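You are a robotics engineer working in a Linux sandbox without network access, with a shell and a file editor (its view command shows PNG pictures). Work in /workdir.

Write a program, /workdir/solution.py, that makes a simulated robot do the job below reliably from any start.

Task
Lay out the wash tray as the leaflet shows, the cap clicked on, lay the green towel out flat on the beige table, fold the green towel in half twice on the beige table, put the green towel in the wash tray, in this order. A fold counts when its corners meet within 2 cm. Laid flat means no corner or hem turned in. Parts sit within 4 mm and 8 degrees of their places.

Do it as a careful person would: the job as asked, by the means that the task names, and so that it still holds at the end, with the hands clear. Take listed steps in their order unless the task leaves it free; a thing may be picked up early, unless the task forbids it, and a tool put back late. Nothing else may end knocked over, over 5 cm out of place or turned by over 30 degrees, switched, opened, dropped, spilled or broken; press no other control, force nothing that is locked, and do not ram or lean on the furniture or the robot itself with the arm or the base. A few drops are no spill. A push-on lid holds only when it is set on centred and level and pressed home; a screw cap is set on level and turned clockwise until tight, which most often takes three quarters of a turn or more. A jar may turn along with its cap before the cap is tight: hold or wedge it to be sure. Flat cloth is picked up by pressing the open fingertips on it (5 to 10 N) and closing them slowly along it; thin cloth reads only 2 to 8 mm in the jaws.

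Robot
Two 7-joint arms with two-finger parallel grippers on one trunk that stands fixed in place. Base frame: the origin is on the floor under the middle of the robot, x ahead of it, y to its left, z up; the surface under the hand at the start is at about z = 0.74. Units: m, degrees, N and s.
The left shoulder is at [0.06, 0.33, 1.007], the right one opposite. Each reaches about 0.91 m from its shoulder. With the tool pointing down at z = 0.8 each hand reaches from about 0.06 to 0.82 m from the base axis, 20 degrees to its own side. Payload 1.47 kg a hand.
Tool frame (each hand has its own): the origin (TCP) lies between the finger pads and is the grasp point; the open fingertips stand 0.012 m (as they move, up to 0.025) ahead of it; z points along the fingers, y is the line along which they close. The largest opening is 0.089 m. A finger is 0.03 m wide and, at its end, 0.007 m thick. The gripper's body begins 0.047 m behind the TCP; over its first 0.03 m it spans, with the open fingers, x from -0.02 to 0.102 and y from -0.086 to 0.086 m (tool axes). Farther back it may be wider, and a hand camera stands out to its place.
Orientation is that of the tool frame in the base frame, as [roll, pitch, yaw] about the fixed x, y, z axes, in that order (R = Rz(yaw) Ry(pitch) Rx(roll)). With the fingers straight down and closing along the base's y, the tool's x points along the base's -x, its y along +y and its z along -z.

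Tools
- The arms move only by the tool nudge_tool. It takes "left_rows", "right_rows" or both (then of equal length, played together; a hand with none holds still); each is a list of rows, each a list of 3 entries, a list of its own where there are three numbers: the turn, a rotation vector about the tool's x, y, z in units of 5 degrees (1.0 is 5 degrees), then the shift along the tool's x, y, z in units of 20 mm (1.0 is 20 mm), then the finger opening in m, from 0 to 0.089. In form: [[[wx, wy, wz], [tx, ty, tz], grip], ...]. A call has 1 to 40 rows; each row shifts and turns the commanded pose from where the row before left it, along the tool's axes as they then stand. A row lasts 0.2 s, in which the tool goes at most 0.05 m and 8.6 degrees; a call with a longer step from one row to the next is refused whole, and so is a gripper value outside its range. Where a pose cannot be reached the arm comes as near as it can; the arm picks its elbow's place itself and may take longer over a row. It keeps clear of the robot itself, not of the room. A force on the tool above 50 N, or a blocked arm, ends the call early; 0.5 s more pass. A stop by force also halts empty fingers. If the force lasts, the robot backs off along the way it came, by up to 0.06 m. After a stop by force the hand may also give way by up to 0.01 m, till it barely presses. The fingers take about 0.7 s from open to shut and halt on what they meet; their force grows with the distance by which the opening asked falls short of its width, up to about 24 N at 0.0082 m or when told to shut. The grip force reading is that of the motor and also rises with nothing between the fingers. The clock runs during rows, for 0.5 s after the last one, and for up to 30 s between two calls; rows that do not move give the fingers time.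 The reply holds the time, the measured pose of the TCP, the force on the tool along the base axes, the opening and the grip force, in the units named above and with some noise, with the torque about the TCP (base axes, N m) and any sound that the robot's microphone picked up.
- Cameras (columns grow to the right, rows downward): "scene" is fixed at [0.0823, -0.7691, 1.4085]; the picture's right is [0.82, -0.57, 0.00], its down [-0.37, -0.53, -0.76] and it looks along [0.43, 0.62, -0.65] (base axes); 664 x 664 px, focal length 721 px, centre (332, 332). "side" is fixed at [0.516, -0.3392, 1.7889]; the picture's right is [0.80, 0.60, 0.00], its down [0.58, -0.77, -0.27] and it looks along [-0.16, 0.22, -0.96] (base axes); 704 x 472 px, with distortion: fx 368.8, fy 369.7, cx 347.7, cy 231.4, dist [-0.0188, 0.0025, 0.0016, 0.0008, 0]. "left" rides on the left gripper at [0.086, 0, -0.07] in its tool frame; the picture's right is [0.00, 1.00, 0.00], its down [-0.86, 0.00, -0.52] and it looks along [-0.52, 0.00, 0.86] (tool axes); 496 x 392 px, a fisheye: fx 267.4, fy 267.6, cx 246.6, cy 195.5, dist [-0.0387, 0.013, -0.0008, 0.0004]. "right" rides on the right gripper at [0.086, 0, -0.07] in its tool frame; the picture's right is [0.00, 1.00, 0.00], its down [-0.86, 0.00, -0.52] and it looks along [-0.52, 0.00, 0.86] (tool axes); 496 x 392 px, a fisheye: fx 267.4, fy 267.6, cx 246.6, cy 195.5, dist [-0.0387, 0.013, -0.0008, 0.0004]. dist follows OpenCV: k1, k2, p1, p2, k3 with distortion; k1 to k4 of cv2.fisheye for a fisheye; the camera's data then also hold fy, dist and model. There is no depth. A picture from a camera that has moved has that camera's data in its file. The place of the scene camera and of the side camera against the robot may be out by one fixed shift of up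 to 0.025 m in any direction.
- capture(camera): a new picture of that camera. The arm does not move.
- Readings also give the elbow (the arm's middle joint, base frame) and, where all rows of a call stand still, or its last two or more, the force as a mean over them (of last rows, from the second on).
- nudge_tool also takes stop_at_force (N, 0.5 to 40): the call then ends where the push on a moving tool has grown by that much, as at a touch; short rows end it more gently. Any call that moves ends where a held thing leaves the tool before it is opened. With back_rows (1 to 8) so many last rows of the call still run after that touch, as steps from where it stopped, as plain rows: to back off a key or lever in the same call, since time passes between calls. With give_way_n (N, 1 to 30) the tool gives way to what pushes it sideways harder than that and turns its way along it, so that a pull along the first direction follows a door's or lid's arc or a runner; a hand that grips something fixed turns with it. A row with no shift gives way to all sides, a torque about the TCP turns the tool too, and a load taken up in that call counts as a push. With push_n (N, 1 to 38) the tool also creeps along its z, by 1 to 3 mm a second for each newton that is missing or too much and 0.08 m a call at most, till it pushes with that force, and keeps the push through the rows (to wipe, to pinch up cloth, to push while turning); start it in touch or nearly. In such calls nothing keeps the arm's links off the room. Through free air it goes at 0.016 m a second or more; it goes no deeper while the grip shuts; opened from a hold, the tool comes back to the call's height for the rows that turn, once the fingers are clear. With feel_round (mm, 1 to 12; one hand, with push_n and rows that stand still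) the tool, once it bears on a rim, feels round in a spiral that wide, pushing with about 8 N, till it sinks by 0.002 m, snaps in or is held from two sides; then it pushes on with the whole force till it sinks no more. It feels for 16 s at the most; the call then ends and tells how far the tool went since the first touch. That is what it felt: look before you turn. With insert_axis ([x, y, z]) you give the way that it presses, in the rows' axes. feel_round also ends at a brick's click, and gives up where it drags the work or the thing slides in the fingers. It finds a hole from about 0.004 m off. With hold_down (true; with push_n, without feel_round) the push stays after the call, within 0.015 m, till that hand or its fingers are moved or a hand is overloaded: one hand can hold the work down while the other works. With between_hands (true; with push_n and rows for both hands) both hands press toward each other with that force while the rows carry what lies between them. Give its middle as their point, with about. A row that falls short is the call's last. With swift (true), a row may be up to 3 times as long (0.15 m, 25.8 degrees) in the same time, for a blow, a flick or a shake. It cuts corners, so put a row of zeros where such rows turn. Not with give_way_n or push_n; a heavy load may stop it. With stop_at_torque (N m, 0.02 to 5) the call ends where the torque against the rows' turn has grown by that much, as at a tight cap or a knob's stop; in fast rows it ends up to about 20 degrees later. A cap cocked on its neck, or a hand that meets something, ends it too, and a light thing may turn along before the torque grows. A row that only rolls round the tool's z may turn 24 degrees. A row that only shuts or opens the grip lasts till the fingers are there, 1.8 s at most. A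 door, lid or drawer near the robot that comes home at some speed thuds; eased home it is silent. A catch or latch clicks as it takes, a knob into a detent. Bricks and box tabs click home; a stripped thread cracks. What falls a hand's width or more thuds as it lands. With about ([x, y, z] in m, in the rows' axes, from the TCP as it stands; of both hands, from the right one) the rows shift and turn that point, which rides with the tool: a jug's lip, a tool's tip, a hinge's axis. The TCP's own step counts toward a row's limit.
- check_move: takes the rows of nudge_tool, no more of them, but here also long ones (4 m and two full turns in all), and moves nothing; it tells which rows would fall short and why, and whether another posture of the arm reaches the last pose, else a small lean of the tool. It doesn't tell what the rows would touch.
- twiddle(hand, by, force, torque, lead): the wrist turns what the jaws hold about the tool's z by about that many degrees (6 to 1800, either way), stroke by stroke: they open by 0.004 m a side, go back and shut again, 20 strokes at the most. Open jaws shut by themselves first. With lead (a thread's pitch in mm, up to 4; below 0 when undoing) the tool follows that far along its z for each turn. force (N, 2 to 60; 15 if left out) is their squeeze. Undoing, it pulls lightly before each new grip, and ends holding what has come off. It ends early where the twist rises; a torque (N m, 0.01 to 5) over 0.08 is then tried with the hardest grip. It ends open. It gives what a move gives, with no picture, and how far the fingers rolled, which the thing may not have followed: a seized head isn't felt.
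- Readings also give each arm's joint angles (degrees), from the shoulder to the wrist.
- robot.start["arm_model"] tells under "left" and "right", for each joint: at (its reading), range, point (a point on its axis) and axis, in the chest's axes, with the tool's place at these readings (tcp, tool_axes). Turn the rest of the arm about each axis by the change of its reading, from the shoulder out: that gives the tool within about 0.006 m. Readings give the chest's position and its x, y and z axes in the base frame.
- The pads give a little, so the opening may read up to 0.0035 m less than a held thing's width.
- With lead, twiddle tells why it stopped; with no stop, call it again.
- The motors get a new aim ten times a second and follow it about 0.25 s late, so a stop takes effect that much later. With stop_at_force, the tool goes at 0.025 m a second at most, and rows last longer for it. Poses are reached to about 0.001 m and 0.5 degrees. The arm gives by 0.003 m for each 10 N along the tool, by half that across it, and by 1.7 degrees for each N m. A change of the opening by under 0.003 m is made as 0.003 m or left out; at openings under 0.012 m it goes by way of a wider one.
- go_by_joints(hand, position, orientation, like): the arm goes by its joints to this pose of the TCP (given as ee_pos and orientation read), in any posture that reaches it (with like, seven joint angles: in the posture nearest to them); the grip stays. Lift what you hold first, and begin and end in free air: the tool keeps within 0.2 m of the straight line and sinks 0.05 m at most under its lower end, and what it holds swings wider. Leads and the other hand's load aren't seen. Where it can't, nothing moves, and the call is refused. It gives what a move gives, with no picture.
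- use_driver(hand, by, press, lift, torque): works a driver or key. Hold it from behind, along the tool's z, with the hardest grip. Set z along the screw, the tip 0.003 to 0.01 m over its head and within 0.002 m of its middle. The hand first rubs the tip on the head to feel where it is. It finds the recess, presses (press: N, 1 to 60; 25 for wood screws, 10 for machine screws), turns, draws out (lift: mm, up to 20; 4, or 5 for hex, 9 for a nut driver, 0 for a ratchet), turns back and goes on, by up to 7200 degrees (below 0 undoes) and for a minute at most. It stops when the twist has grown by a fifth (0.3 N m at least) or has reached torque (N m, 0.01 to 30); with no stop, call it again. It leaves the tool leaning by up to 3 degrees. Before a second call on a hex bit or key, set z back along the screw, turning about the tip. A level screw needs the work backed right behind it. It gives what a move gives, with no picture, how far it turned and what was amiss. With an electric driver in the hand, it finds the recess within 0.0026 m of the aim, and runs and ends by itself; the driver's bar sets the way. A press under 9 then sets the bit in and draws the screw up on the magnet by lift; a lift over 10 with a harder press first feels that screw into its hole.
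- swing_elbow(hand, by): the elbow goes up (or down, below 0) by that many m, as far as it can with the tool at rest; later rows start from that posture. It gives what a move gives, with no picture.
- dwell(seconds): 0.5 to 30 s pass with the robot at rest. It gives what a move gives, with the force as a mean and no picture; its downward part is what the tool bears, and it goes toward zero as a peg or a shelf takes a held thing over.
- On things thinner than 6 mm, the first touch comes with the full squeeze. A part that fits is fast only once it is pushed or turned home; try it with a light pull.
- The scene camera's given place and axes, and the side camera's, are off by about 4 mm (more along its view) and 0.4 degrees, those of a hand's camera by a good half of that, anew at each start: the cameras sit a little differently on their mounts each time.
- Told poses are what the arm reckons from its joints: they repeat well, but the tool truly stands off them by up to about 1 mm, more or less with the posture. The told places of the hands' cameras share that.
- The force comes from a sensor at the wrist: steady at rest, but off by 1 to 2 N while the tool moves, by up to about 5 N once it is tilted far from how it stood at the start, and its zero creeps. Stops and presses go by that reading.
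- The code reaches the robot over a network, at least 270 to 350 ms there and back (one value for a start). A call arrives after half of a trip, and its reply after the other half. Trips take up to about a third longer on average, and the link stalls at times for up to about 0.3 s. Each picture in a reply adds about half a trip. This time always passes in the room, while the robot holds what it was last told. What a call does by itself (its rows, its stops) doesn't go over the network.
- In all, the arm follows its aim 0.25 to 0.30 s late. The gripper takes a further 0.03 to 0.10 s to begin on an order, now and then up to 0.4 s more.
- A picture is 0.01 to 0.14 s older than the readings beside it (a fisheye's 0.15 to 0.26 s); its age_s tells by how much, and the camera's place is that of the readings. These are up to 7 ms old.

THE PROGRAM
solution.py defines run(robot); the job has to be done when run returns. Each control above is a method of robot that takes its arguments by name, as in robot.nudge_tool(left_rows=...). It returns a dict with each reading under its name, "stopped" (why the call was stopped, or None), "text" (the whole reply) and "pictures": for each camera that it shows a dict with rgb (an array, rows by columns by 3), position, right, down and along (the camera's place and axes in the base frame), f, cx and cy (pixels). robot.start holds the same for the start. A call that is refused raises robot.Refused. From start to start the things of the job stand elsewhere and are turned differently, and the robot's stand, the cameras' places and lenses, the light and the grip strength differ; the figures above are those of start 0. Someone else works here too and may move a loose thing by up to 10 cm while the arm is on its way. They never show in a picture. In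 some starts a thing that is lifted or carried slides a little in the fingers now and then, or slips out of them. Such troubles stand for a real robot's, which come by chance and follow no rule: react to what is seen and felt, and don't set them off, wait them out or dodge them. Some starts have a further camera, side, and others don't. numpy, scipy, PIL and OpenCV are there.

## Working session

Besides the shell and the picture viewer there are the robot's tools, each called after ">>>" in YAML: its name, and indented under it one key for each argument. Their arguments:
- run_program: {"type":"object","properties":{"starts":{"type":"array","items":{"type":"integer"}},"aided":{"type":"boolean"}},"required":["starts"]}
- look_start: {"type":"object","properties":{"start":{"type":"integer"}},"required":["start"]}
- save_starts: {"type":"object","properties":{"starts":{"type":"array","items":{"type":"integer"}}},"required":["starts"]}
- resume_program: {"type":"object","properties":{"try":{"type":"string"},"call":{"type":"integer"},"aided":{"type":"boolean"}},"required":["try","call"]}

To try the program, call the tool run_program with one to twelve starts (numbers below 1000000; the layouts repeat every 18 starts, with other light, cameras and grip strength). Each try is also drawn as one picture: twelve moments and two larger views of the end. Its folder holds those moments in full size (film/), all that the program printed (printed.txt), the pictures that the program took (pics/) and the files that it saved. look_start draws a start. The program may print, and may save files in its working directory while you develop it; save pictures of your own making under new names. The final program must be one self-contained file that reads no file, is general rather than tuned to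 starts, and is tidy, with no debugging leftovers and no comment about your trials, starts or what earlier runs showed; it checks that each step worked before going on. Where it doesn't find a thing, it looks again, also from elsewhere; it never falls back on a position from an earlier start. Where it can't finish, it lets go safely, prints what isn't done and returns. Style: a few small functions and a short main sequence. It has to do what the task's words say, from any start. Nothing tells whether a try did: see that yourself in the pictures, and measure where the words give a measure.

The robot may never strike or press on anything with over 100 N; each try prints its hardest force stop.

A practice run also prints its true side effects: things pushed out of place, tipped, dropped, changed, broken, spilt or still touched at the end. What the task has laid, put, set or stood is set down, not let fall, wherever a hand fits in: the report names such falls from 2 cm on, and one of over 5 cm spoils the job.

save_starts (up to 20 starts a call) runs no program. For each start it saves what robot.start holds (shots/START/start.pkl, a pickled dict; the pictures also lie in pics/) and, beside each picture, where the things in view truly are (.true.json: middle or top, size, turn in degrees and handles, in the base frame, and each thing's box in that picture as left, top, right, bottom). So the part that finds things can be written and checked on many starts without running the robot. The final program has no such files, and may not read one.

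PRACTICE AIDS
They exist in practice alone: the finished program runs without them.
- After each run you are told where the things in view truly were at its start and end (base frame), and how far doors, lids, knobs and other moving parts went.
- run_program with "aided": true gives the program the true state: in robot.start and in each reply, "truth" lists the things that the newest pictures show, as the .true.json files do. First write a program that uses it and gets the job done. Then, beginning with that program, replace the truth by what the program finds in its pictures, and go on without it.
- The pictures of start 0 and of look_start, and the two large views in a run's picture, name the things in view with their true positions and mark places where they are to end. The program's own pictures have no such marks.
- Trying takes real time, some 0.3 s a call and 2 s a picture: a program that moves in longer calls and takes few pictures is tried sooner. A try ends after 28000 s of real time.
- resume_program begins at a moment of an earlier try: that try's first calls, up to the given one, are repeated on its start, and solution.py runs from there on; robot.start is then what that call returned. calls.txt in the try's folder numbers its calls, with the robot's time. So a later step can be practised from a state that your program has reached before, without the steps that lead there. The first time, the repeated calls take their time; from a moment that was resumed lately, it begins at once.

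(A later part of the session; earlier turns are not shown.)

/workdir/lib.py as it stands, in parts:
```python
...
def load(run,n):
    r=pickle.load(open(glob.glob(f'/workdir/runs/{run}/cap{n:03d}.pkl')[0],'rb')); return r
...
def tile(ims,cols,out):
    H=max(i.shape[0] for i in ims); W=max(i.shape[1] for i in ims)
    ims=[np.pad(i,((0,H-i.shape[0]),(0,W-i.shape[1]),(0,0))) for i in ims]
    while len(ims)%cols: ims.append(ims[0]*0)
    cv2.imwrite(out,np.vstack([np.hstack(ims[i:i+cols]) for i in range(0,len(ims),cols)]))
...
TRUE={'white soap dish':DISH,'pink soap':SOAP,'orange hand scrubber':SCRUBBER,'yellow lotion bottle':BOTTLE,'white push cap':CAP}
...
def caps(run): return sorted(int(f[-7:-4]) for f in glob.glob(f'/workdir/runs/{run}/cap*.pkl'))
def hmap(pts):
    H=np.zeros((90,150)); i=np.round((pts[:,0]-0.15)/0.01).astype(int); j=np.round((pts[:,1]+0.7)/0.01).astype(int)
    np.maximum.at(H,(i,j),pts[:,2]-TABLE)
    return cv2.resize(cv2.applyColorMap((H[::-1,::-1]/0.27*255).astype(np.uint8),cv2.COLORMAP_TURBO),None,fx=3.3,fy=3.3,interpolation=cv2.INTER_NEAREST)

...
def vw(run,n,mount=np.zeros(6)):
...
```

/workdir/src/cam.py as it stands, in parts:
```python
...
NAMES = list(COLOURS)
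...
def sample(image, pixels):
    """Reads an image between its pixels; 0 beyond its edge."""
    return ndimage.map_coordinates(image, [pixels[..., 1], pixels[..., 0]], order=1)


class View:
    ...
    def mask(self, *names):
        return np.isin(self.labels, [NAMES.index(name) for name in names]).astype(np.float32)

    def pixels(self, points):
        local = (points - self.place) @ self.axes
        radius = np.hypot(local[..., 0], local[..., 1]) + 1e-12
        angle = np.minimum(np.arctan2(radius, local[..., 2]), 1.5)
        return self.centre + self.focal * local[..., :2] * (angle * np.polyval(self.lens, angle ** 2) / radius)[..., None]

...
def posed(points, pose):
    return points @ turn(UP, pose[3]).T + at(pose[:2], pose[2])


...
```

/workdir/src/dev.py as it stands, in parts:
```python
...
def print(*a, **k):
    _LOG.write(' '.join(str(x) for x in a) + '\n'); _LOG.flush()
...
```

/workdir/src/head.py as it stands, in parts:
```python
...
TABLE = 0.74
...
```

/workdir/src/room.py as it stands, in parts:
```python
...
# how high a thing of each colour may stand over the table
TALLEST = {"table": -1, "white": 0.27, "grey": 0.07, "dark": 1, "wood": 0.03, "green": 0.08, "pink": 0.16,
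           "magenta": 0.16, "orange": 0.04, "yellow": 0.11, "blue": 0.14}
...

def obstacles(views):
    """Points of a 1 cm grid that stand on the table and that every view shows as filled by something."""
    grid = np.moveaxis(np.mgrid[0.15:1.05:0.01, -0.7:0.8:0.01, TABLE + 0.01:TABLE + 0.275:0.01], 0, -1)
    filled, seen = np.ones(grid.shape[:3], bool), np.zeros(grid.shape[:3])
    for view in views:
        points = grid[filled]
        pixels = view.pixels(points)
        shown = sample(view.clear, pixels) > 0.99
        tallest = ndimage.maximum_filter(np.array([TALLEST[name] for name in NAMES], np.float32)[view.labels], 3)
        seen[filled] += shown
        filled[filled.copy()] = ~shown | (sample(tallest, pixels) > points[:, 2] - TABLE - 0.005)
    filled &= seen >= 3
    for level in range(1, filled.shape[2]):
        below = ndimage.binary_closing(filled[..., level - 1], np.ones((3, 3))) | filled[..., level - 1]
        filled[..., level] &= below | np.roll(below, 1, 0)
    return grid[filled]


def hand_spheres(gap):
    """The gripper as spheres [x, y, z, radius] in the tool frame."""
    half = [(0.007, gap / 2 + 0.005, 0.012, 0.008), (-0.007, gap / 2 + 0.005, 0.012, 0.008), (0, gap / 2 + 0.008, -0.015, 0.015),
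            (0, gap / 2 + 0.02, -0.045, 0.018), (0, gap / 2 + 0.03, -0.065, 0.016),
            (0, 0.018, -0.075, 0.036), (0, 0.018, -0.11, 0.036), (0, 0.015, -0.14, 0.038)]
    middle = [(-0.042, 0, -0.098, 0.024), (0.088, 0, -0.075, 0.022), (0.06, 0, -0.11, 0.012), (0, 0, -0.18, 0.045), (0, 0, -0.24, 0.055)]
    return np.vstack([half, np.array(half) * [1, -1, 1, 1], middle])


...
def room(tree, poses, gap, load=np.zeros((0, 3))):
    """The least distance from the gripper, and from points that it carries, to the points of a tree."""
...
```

View /workdir/v/c.png

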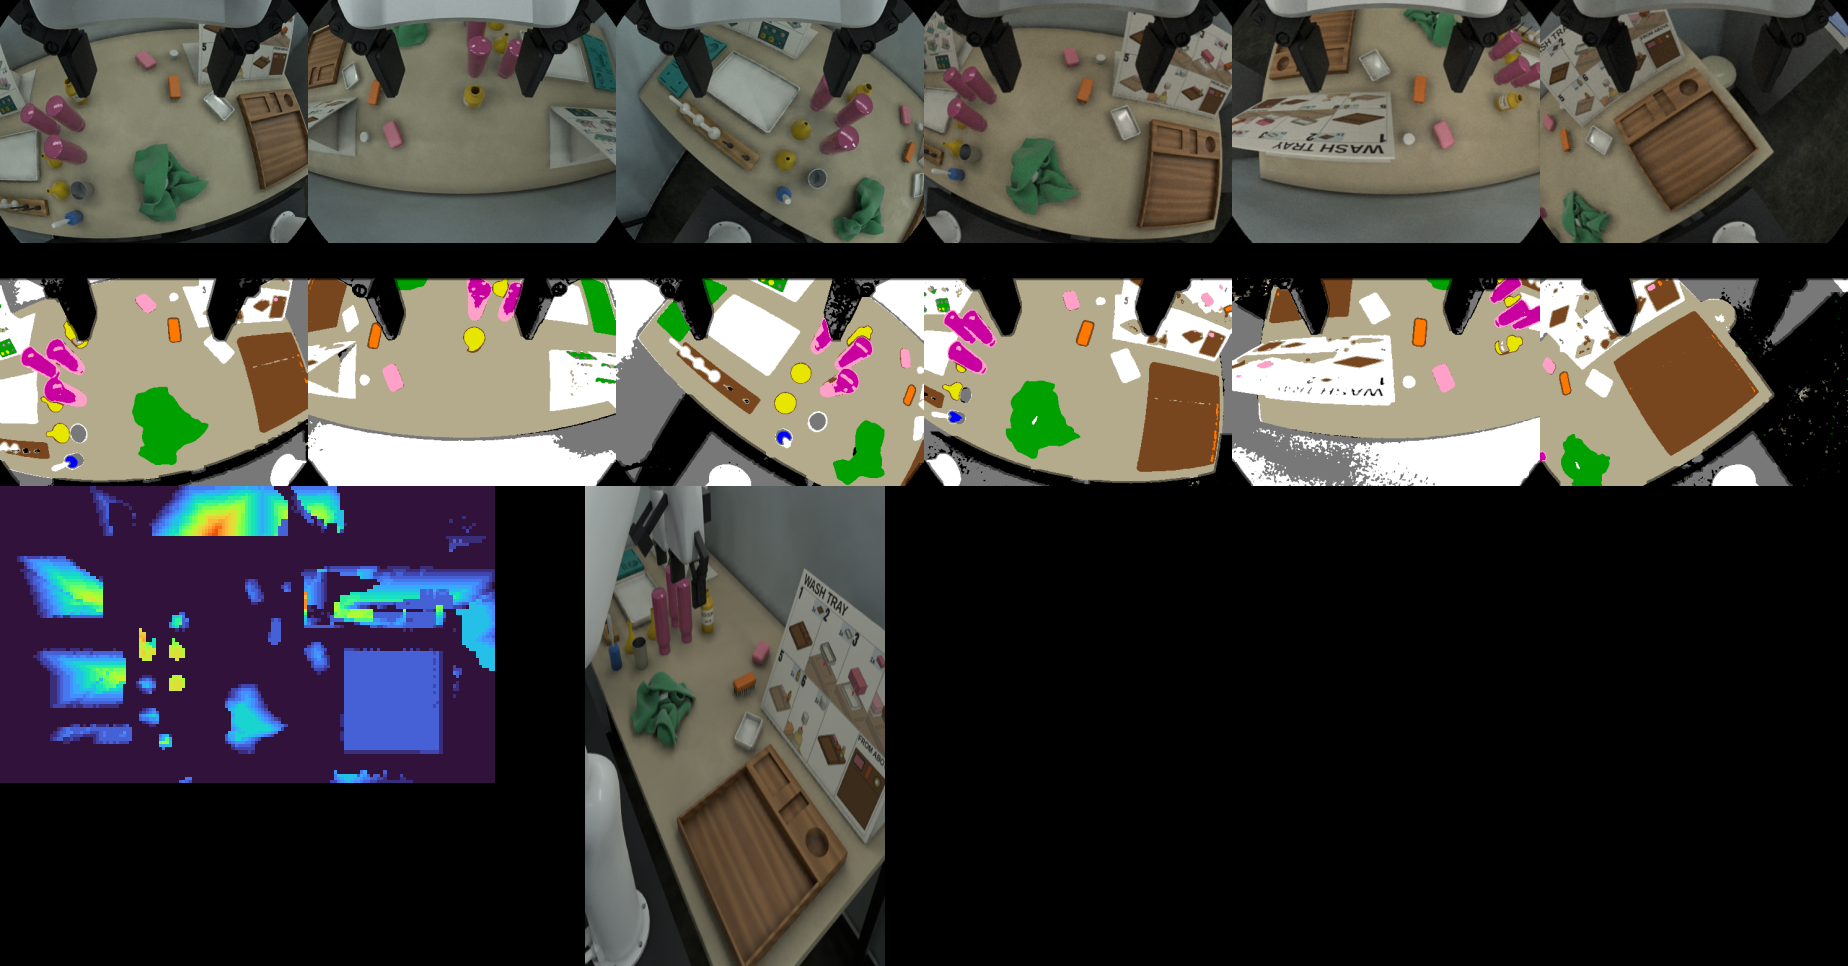

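```bash
cd /workdir && cat > t7.py <<'E'
exec(open('lib.py').read())
ims=[]
for run in ('009_start0','017_start4'):
    V=[vw(run,n) for n in caps(run)[:9]]
    L=[t for v in V for t in v.truth.values() if t['name']=='wash tray leaflet'][0]; pose=np.r_[L['centre'][:2],0,L['yaw']+90]; print(L)
    P=np.array([[x,y,z] for y in(-.21,.21) for x,z in((-.0965,0),(.0965,0),(0,.265),(.04,.265),(.0965,.265))])
    for v in (V[0],V[1],V[3],V[4]):
        im=cv2.resize(v.rgb[:,:,::-1].copy(),None,fx=1,fy=1)
        for i,p in enumerate(v.pixels(posed(P,pose))): cv2.circle(im,tuple(p.round().astype(int).tolist()),2,[(0,0,255),(0,0,255),(0,255,0),(255,0,0),(0,255,255)][i%5],-1)
        ims.append(im[::-1,::-1])
tile(ims,4,'v/c.png')
E
python3 t7.py; python3 - <<'E'
import json,glob
for s in range(18):
    T={}
    for f in glob.glob(f'/workdir/shots/{s}/pics/*.true.json')+glob.glob(f'/workdir/shots/{s}/*.true.json'):
        d=json.load(open(f)); d=d if isinstance(d,list) else d.get('things',d)
        for t in d:
            if 'centre' in t: T[t['name']]=t
    if 'wash tray' in T and 'wash tray leaflet' in T:
        l=T['wash tray leaflet']; print(s,[round(a-b,3) for a,b in zip(l['centre'][:2],T['wash tray']['centre'][:2])],l['yaw'],l['size'])
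E
```

```text
{'name': 'wash tray leaflet', 'centre': [0.706, -0.331, 0.873], 'size': [0.42, 0.193, 0.265], 'yaw': -89.0, 'tilt': 0, 'foot_top_z': [0.74, 1.005]}
{'name': 'wash tray leaflet', 'centre': [0.849, -0.395, 0.873], 'size': [0.42, 0.193, 0.265], 'yaw': -90.0, 'tilt': 0, 'foot_top_z': [0.74, 1.005]}
8 [0.355, 0.06] -90.0 [0.42, 0.193, 0.265]
9 [0.348, 0.05] -95.0 [0.42, 0.193, 0.265]
13 [0.326, 0.045] -93.0 [0.42, 0.193, 0.265]
17 [0.354, 0.045] -90.0 [0.42, 0.193, 0.265]
```

View /workdir/v/c.png

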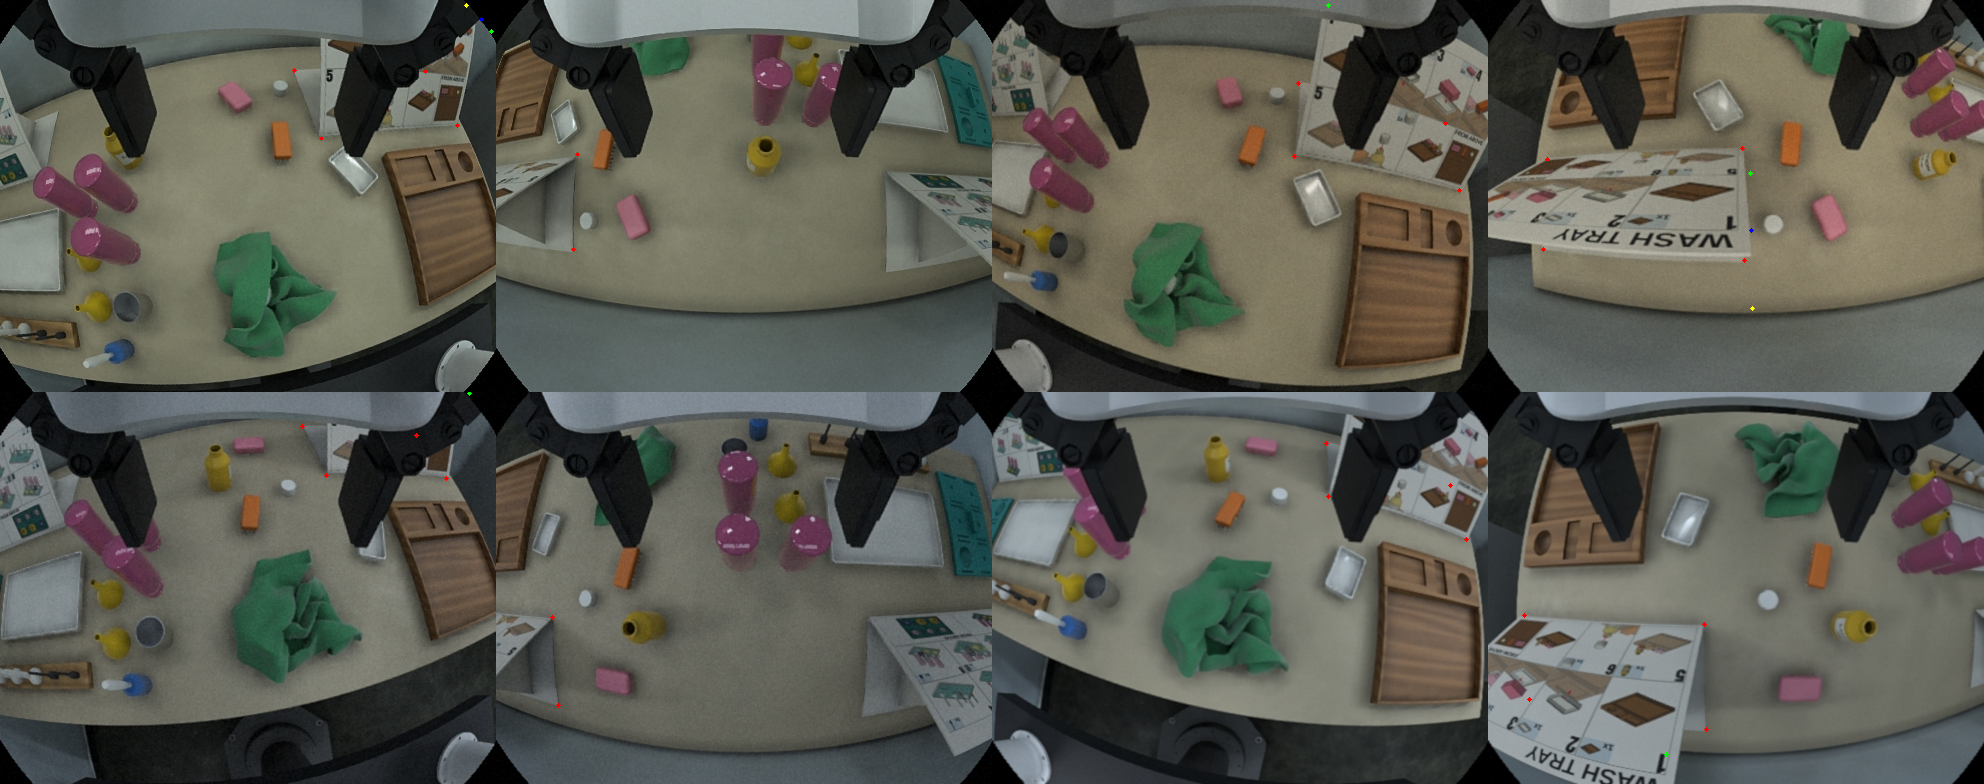

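```bash
cd /workdir && python3 - <<'E'
s=open('src/room.py').read()
old=s[s.index('def obstacles'):s.index('def hand_spheres')]
new='''def height_limits(view):
    """For each pixel, how high the thing that it shows may stand; prints on a white card count as the card."""
    limits = np.array([TALLEST[name] for name in NAMES], np.float32)[view.labels]
    patches = ndimage.label(cv2.dilate(view.mask("white", "grey", "dark"), np.ones((3, 3))) == 0)[0]
    limits[(patches > 0) & (np.bincount(patches.ravel())[patches] < 7000)] = TALLEST["white"]
    return ndimage.maximum_filter(limits, 5)


def obstacles(views):
    """Points of a 1 cm grid that stand on the table and that every view shows as filled by something."""
    grid = np.moveaxis(np.mgrid[0.15:1.05:0.01, -0.7:0.8:0.01, TABLE + 0.01:TABLE + 0.275:0.01], 0, -1)
    filled, seen = np.ones(grid.shape[:3], bool), np.zeros(grid.shape[:3])
    for view in views:
        points = grid[filled]
        pixels = view.pixels(points)
        shown = sample(view.clear, pixels) > 0.99
        seen[filled] += shown
        filled[filled.copy()] = ~shown | (sample(height_limits(view), pixels) > points[:, 2] - TABLE - 0.005)
    filled &= seen >= 3
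    for level in range(1, filled.shape[2]):
        below = ndimage.binary_closing(filled[..., level - 1], np.ones((3, 3))) | filled[..., level - 1]
        filled[..., level] &= below | np.roll(below, 1, 0)
    return grid[filled]


'''
open('src/room.py','w').write(s.replace(old,new).replace('"grey": 0.07','"grey": 0.27'))
E
cat > t8.py <<'E'
exec(open('lib.py').read())
ims=[]
for run in sys.argv[1:]:
    V=[vw(run,n) for n in caps(run)[:9]]
    L=[t for v in V for t in v.truth.values() if t['name']=='wash tray leaflet']
    P=obstacles(V); im=hmap(P)
    if L:
        L=L[0]; pose=np.r_[L['centre'][:2],0,L['yaw']+90]
        S=posed(np.array([[-.0965+.145*u,y,.265*u] for u in np.linspace(.04,1,8) for y in np.linspace(-.21,.21,8)]),pose)
        d=cKDTree(P).query(S)[0].reshape(8,8); print(run,'left edge',(d[:,-1]*1000).astype(int),'top',(d[-1]*1000).astype(int))
    cv2.putText(im,run,(3,12),0,0.4,(0,255,255),1); ims.append(im)
tile(ims,4,'v/c.png')
E
python3 t8.py 009_start{0,1,3,8,9,11} 017_start{2,4,12,17} 006_start{7,10}
```

```text
009_start0 left edge [11  7  4  2  4  2 32 72] top [126 118 129 101  73  87  85  72]
009_start1 left edge [ 3 10  9  6 21 45 69 93] top [130 136 132 123 119  83  65  93]
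009_start3 left edge [ 5  6  6  6  7  7 33 68] top [137 145 167 158 142 111  78  68]
009_start8 left edge [ 0  3  3  1 11 37 63 82] top [134 134 151 151 118  82  59  82]
009_start9 left edge [ 7  6  4  1  4  8 39 77] top [132 127 143 154 135 127  92  77]
009_start11 left edge [ 6  4  3  5  5  7 23 55] top [130 115 122 147 150 116  80  55]
017_start2 left edge [ 8  9  9  8  9  8 29 66] top [139 142 157 158 140 119  85  66]
017_start4 left edge [  5   6   6   5   6  33  74 115] top [136 133 144 160 150 153 125 115]
017_start12 left edge [  9   9   8  11  42  68  93 118] top [130 116 100 103  98  67  77 118]
017_start17 left edge [  5   6   6   5  29  58  87 113] top [132 130 141 135 101  69  73 113]
006_start7 left edge [  6   6   5  29  68  94 119 143] top [150 147 131  94  60  61 101 143]
006_start10 left edge [  4   5   6   5   7  32  69 105] top [133 119 130 143 129 137 123 105]
```

```bash
cd /workdir && python3 - <<'E'
exec(open('lib.py').read())
seen=set()
for run in sorted(glob.glob('runs/00[69]_*')+glob.glob('runs/01[347]_*')):
    run=run[5:]; s=int(run.split('start')[1]); T={}
    if s in seen: continue
    for n in caps(run)[:9]:
        for t in load(run,n).get('truth') or []:
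            if 'centre' in t and (t['name'] not in T): T[t['name']]=t
    if 'wash tray' not in T: continue
    seen.add(s); o=np.array(T['wash tray']['centre'][:2])
    print(s,[(k,(np.array(t['centre'][:2])-o).round(3).tolist(),t['yaw'],t['size']) for k,t in T.items() if 'leaflet' in k or 'card' in k], [ (k[:8],(np.array(t['centre'][:2])-o).round(2).tolist()) for k,t in T.items() if k in TRUE and (t['centre'][1]-o[1]>.55)])
E
```

```text
0 [('wash tray leaflet', [0.311, 0.059], -89.0, [0.42, 0.193, 0.265])] [('yellow l', [0.24, 0.64])]
10 [('wash tray leaflet', [0.324, 0.046], -92.0, [0.42, 0.193, 0.265])] [('white pu', [0.18, 0.58])]
12 [('wash tray leaflet', [0.313, 0.055], -93.0, [0.42, 0.193, 0.265])] [('orange h', [0.11, 0.55]), ('white pu', [0.31, 0.55])]
15 [('wash tray leaflet', [0.385, 0.085], -90.0, [0.42, 0.193, 0.265])] [('white pu', [0.04, 0.57])]
17 [('wash tray leaflet', [0.354, 0.045], -90.0, [0.42, 0.193, 0.265])] [('pink soa', [0.26, 0.61])]
3 [('wash tray leaflet', [0.38, 0.067], -89.0, [0.42, 0.193, 0.265])] []
4 [('wash tray leaflet', [0.354, 0.045], -90.0, [0.42, 0.193, 0.265])] []
7 [('wash tray leaflet', [0.332, 0.051], -93.0, [0.42, 0.193, 0.265])] [('white pu', [0.26, 0.6])]
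1 [('wash tray leaflet', [0.361, 0.074], -96.0, [0.42, 0.193, 0.265])] [('yellow l', [0.25, 0.59])]
11 [('wash tray leaflet', [0.323, 0.053], -101.0, [0.42, 0.193, 0.265])] [('yellow l', [0.25, 0.59])]
8 [('wash tray leaflet', [0.355, 0.06], -90.0, [0.42, 0.193, 0.265])] [('pink soa', [0.21, 0.56])]
9 [('wash tray leaflet', [0.348, 0.05], -95.0, [0.42, 0.193, 0.265])] [('yellow l', [0.26, 0.63])]
2 [('wash tray leaflet', [0.371, 0.057], -90.0, [0.42, 0.193, 0.265])] [('yellow l', [0.27, 0.58])]
```

```bash
cd /workdir; ls; wc -l src/*.py *.py; cat build.sh; cat src/head.py src/motion.py
```

```text
__pycache__
base.py
bases.py
build.sh
e1.py
e2.py
e3.py
ea.py
eb.py
ec.py
fake.py
hang.py
keys.py
lg.sh
lib.py
m.py
mkbases.py
mont.py
mv.py
o1.py
o2.py
o3.py
pics
reach.py
runs
shots
smoke.sh
solution.py
src
start0
summ.py
summ2.py
t1.py
t2.py
t3.py
t4.py
t5.py
t6.py
t7.py
t8.py
tails.py
tl.py
tw.py
v
   191 src/cam.py
    38 src/dev.py
    22 src/head.py
   159 src/motion.py
    95 src/outline.py
   256 src/parts.py
   133 src/room.py
     8 src/shapes.py
   299 src/towel.py
   200 src/towel_old.py
    54 base.py
    12 bases.py
    34 e1.py
    22 e2.py
     5 e3.py
    10 ea.py
    31 eb.py
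    44 ec.py
    32 fake.py
     9 hang.py
     1 keys.py
    62 lib.py
    11 m.py
    22 mkbases.py
    12 mont.py
    12 mv.py
    10 o1.py
     9 o2.py
    10 o3.py
    13 reach.py
  1011 solution.py
    11 summ.py
    16 summ2.py
    25 t1.py
    23 t2.py
    17 t3.py
    14 t4.py
    25 t5.py
     9 t6.py
    11 t7.py
    12 t8.py
    11 tails.py
    10 tl.py
    41 tw.py
  3052 total
#!/bin/bash
# build.sh parts... -> solution.py
cd /workdir; cat "$@" > solution.py; python3 -m py_compile solution.py; date
"""Lays out the wash tray, then spreads the towel, folds it twice and puts it in the tray."""
import itertools

import cv2
import numpy as np
from scipy import ndimage, optimize
from scipy.spatial import cKDTree
from scipy.spatial.transform import Rotation

TABLE = 0.74
DECK = 0.028
BAY = 0.006
OPEN = 0.089
SIDE = {"left": 1, "right": -1}
OTHER = {"left": "right", "right": "left"}
UP = np.array([0.0, 0.0, 1.0])


class Failed(Exception):
    """A step could not be done."""


# ---------------------------------------------------------------- geometry

def turn(axis, degrees):
    return Rotation.from_rotvec(np.radians(degrees) * np.asarray(axis, float)).as_matrix()


def heading(degrees):
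    return np.array([np.cos(np.radians(degrees)), np.sin(np.radians(degrees))])


def bearing(vector):
    return np.degrees(np.arctan2(vector[1], vector[0]))


def wrap(degrees, period=360.0):
    return (degrees + period / 2) % period - period / 2


def unit(vector):
    return vector / max(np.linalg.norm(vector), 1e-9)


def at(xy, height):
    """The point that lies so high over the table."""
    return np.array([xy[0], xy[1], TABLE + height])


def down(yaw, lean=0.0, toward=None):
    """Tool axes with the camera looking along yaw and the fingers down, or leaning toward a bearing."""
    way = heading(yaw if toward is None else toward)
    return turn([way[1], -way[0], 0], lean) @ turn(UP, yaw) @ np.diag([-1.0, 1.0, -1.0])


def fingertip(gap):
    """How far the fingertips stand ahead of the TCP at this opening."""
    return np.sqrt(0.055 ** 2 - (0.0355 - (OPEN - gap) / 2) ** 2) - 0.030


# ---------------------------------------------------------------- arms

class Kinematics:
    """One arm's geometry, for choosing poses and postures that it can take."""

    def __init__(self, start, hand):
        model, chest = start["arm_model"][hand], np.array(start["chest position"])
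        self.side, self.zero, self.limits = SIDE[hand], np.array(model["at"]), np.array(model["range"])
        self.points, self.axes = np.array(model["point"]) + chest, np.array(model["axis"])
        self.tcp, self.tool = np.array(model["tcp"]) + chest, np.array(model["tool_axes"]).T
        self.shoulder = self.points[0]

    def forward(self, joints):
        turns = Rotation.from_rotvec(self.axes * np.radians(joints - self.zero)[:, None]).as_matrix()
        rot, shift, points, axes = np.eye(3), np.zeros(3), [], []
        for point, axis, step in zip(self.points, self.axes, turns):
            points.append(rot @ point + shift)
            axes.append(rot @ axis)
            rot, shift = rot @ step, shift + rot @ (point - step @ point)
        return rot @ self.tcp + shift, rot @ self.tool, np.array(points), np.array(axes)

    def solve(self, place, axes, margin=10.0):
        """Joint angles with the elbow straight up, or None where a joint would come near its end."""
        swing = -self.side * bearing(place - 0.25 * axes[:, 2] - self.shoulder)
        roll = wrap(swing - 180 + self.side * bearing([axes[1, 1], -axes[0, 1]]))
        joints, free = np.array([swing, 15, 0, 95, 0, 70, roll]), [0, 1, 3, 4, 5, 6]
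        for _ in range(30):
            tcp, tool, points, hinges = self.forward(joints)
            error = np.r_[place - tcp, 0.2 * Rotation.from_matrix(axes @ tool.T).as_rotvec()]
            if np.linalg.norm(error) < 5e-4:
                joints[6] = wrap(joints[6])
                fits = np.all(np.abs(joints - self.limits.mean(1)) < np.ptp(self.limits, axis=1) / 2 - margin)
                return joints if fits and joints[3] > 30 else None
            jacobian = np.c_[np.cross(hinges, tcp - points), 0.2 * hinges][free].T
            step = np.linalg.solve(jacobian.T @ jacobian + 1e-4 * np.eye(6), jacobian.T @ error)
            joints[free] += np.degrees(step) / max(1.0, np.abs(step).max() / 0.5)
        return None


class Arms:
    """Moves the hands through waypoints in the base frame and keeps the newest readings."""

    def __init__(self, robot):
        self.robot, self.now = robot, robot.start
        self.model = {hand: Kinematics(robot.start, hand) for hand in SIDE}
        self.grip = {hand: OPEN for hand in SIDE}

    def place(self, hand):
        return np.array(self.now[hand + "_ee_pos"])

    def axes(self, hand):
        return Rotation.from_euler("xyz", self.now[hand + "_orientation"], degrees=True).as_matrix()

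    def joints(self, hand):
        return np.array(self.now[hand + "_joint angles"])

    def gap(self, hand):
        return self.now[hand + "_finger_gap"]

    def force(self, hand):
        return np.array(self.now.get(hand + "_mean force", self.now[hand + "_force"]))

    def follow(self, waypoints, speed=0.2, least=1, **options):
        """Runs waypoints {hand: (place, axes, grip)}, None meaning unchanged; True if nothing stopped them."""
        state = {hand: (self.place(hand), self.axes(hand), self.grip[hand]) for point in waypoints for hand in point}
        rows = {hand: [] for hand in state}
        for point in waypoints:
            goal = {hand: tuple(old if new is None else new for old, new in zip(was, point.get(hand, was)))
                    for hand, was in state.items()}
            spin = {hand: Rotation.from_matrix(state[hand][1].T @ goal[hand][1]).as_rotvec(degrees=True) for hand in state}
            count = int(np.ceil(max(max(np.linalg.norm(goal[hand][0] - state[hand][0]) / (0.2 * speed),
                                        np.linalg.norm(spin[hand]) / 8.4, least) for hand in state)))
            for hand, (place, axes, grip) in state.items():
                for k in range(count):
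                    along = axes @ Rotation.from_rotvec(spin[hand] * k / count, degrees=True).as_matrix()
                    shift = along.T @ (goal[hand][0] - place) / count
                    opening = np.clip(grip + (goal[hand][2] - grip) * (k + 1) / count, 0, OPEN)
                    rows[hand].append([(spin[hand] / count / 5).tolist(), (shift / 0.02).tolist(), float(opening)])
            state = goal
        for first in range(0, max(map(len, rows.values())), 40):
            chunk = {hand: rows[hand][first:first + 40] for hand in rows}
            self.now = self.robot.nudge_tool(**{hand + "_rows": chunk[hand] for hand in chunk}, **options)
            self.grip.update({hand: chunk[hand][-1][2] for hand in chunk})
            if self.now["stopped"] or "out of reach" in self.now["text"]:
                return False
        return True

    def move(self, hand, place=None, axes=None, grip=None, **options):
        return self.follow([{hand: (place, axes, grip)}], **options)

    def reaches(self, hand, poses):
        return all(self.model[hand].solve(*pose) is not None for pose in poses)

    def route(self, hand, start, places, axes):
        """Poses through the places while the tool turns from start to axes the way its wrist allows."""
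        model = self.model[hand]
        first, last = model.solve(*start, margin=0.0), model.solve(places[-1], axes, margin=0.0)
        corners = np.array([start[0], *places])
        run = np.r_[0, np.cumsum(np.linalg.norm(np.diff(corners, axis=0), axis=1) + 1e-6)]
        whole = Rotation.from_matrix(axes @ start[1].T).as_rotvec(degrees=True)
        if first is not None and last is not None:
            roll = SIDE[hand] * (last[6] - last[0] - first[6] + first[0])
            if abs(roll - whole[2]) > 180:
                whole *= 1 - 360 / np.linalg.norm(whole)
        shares = np.unique(np.r_[np.linspace(0, 1, 13), run / run[-1]].round(3))[1:]
        return [(np.array([np.interp(share * run[-1], run, c) for c in corners.T]),
                 Rotation.from_rotvec(whole * share, degrees=True).as_matrix() @ start[1]) for share in shares]

    def swing(self, hand, place, axes):
        """Goes to a pose in free air by the joints, ending with the elbow up."""
        joints = self.model[hand].solve(place, axes, margin=3.0)
        if joints is None:
            return False
        try:
            self.now = self.robot.go_by_joints(hand=hand, position=place.tolist(), like=joints.tolist(),
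                                               orientation=Rotation.from_matrix(axes).as_euler("xyz", degrees=True).tolist())
        except self.robot.Refused:
            return False
        return not self.now["stopped"]
```

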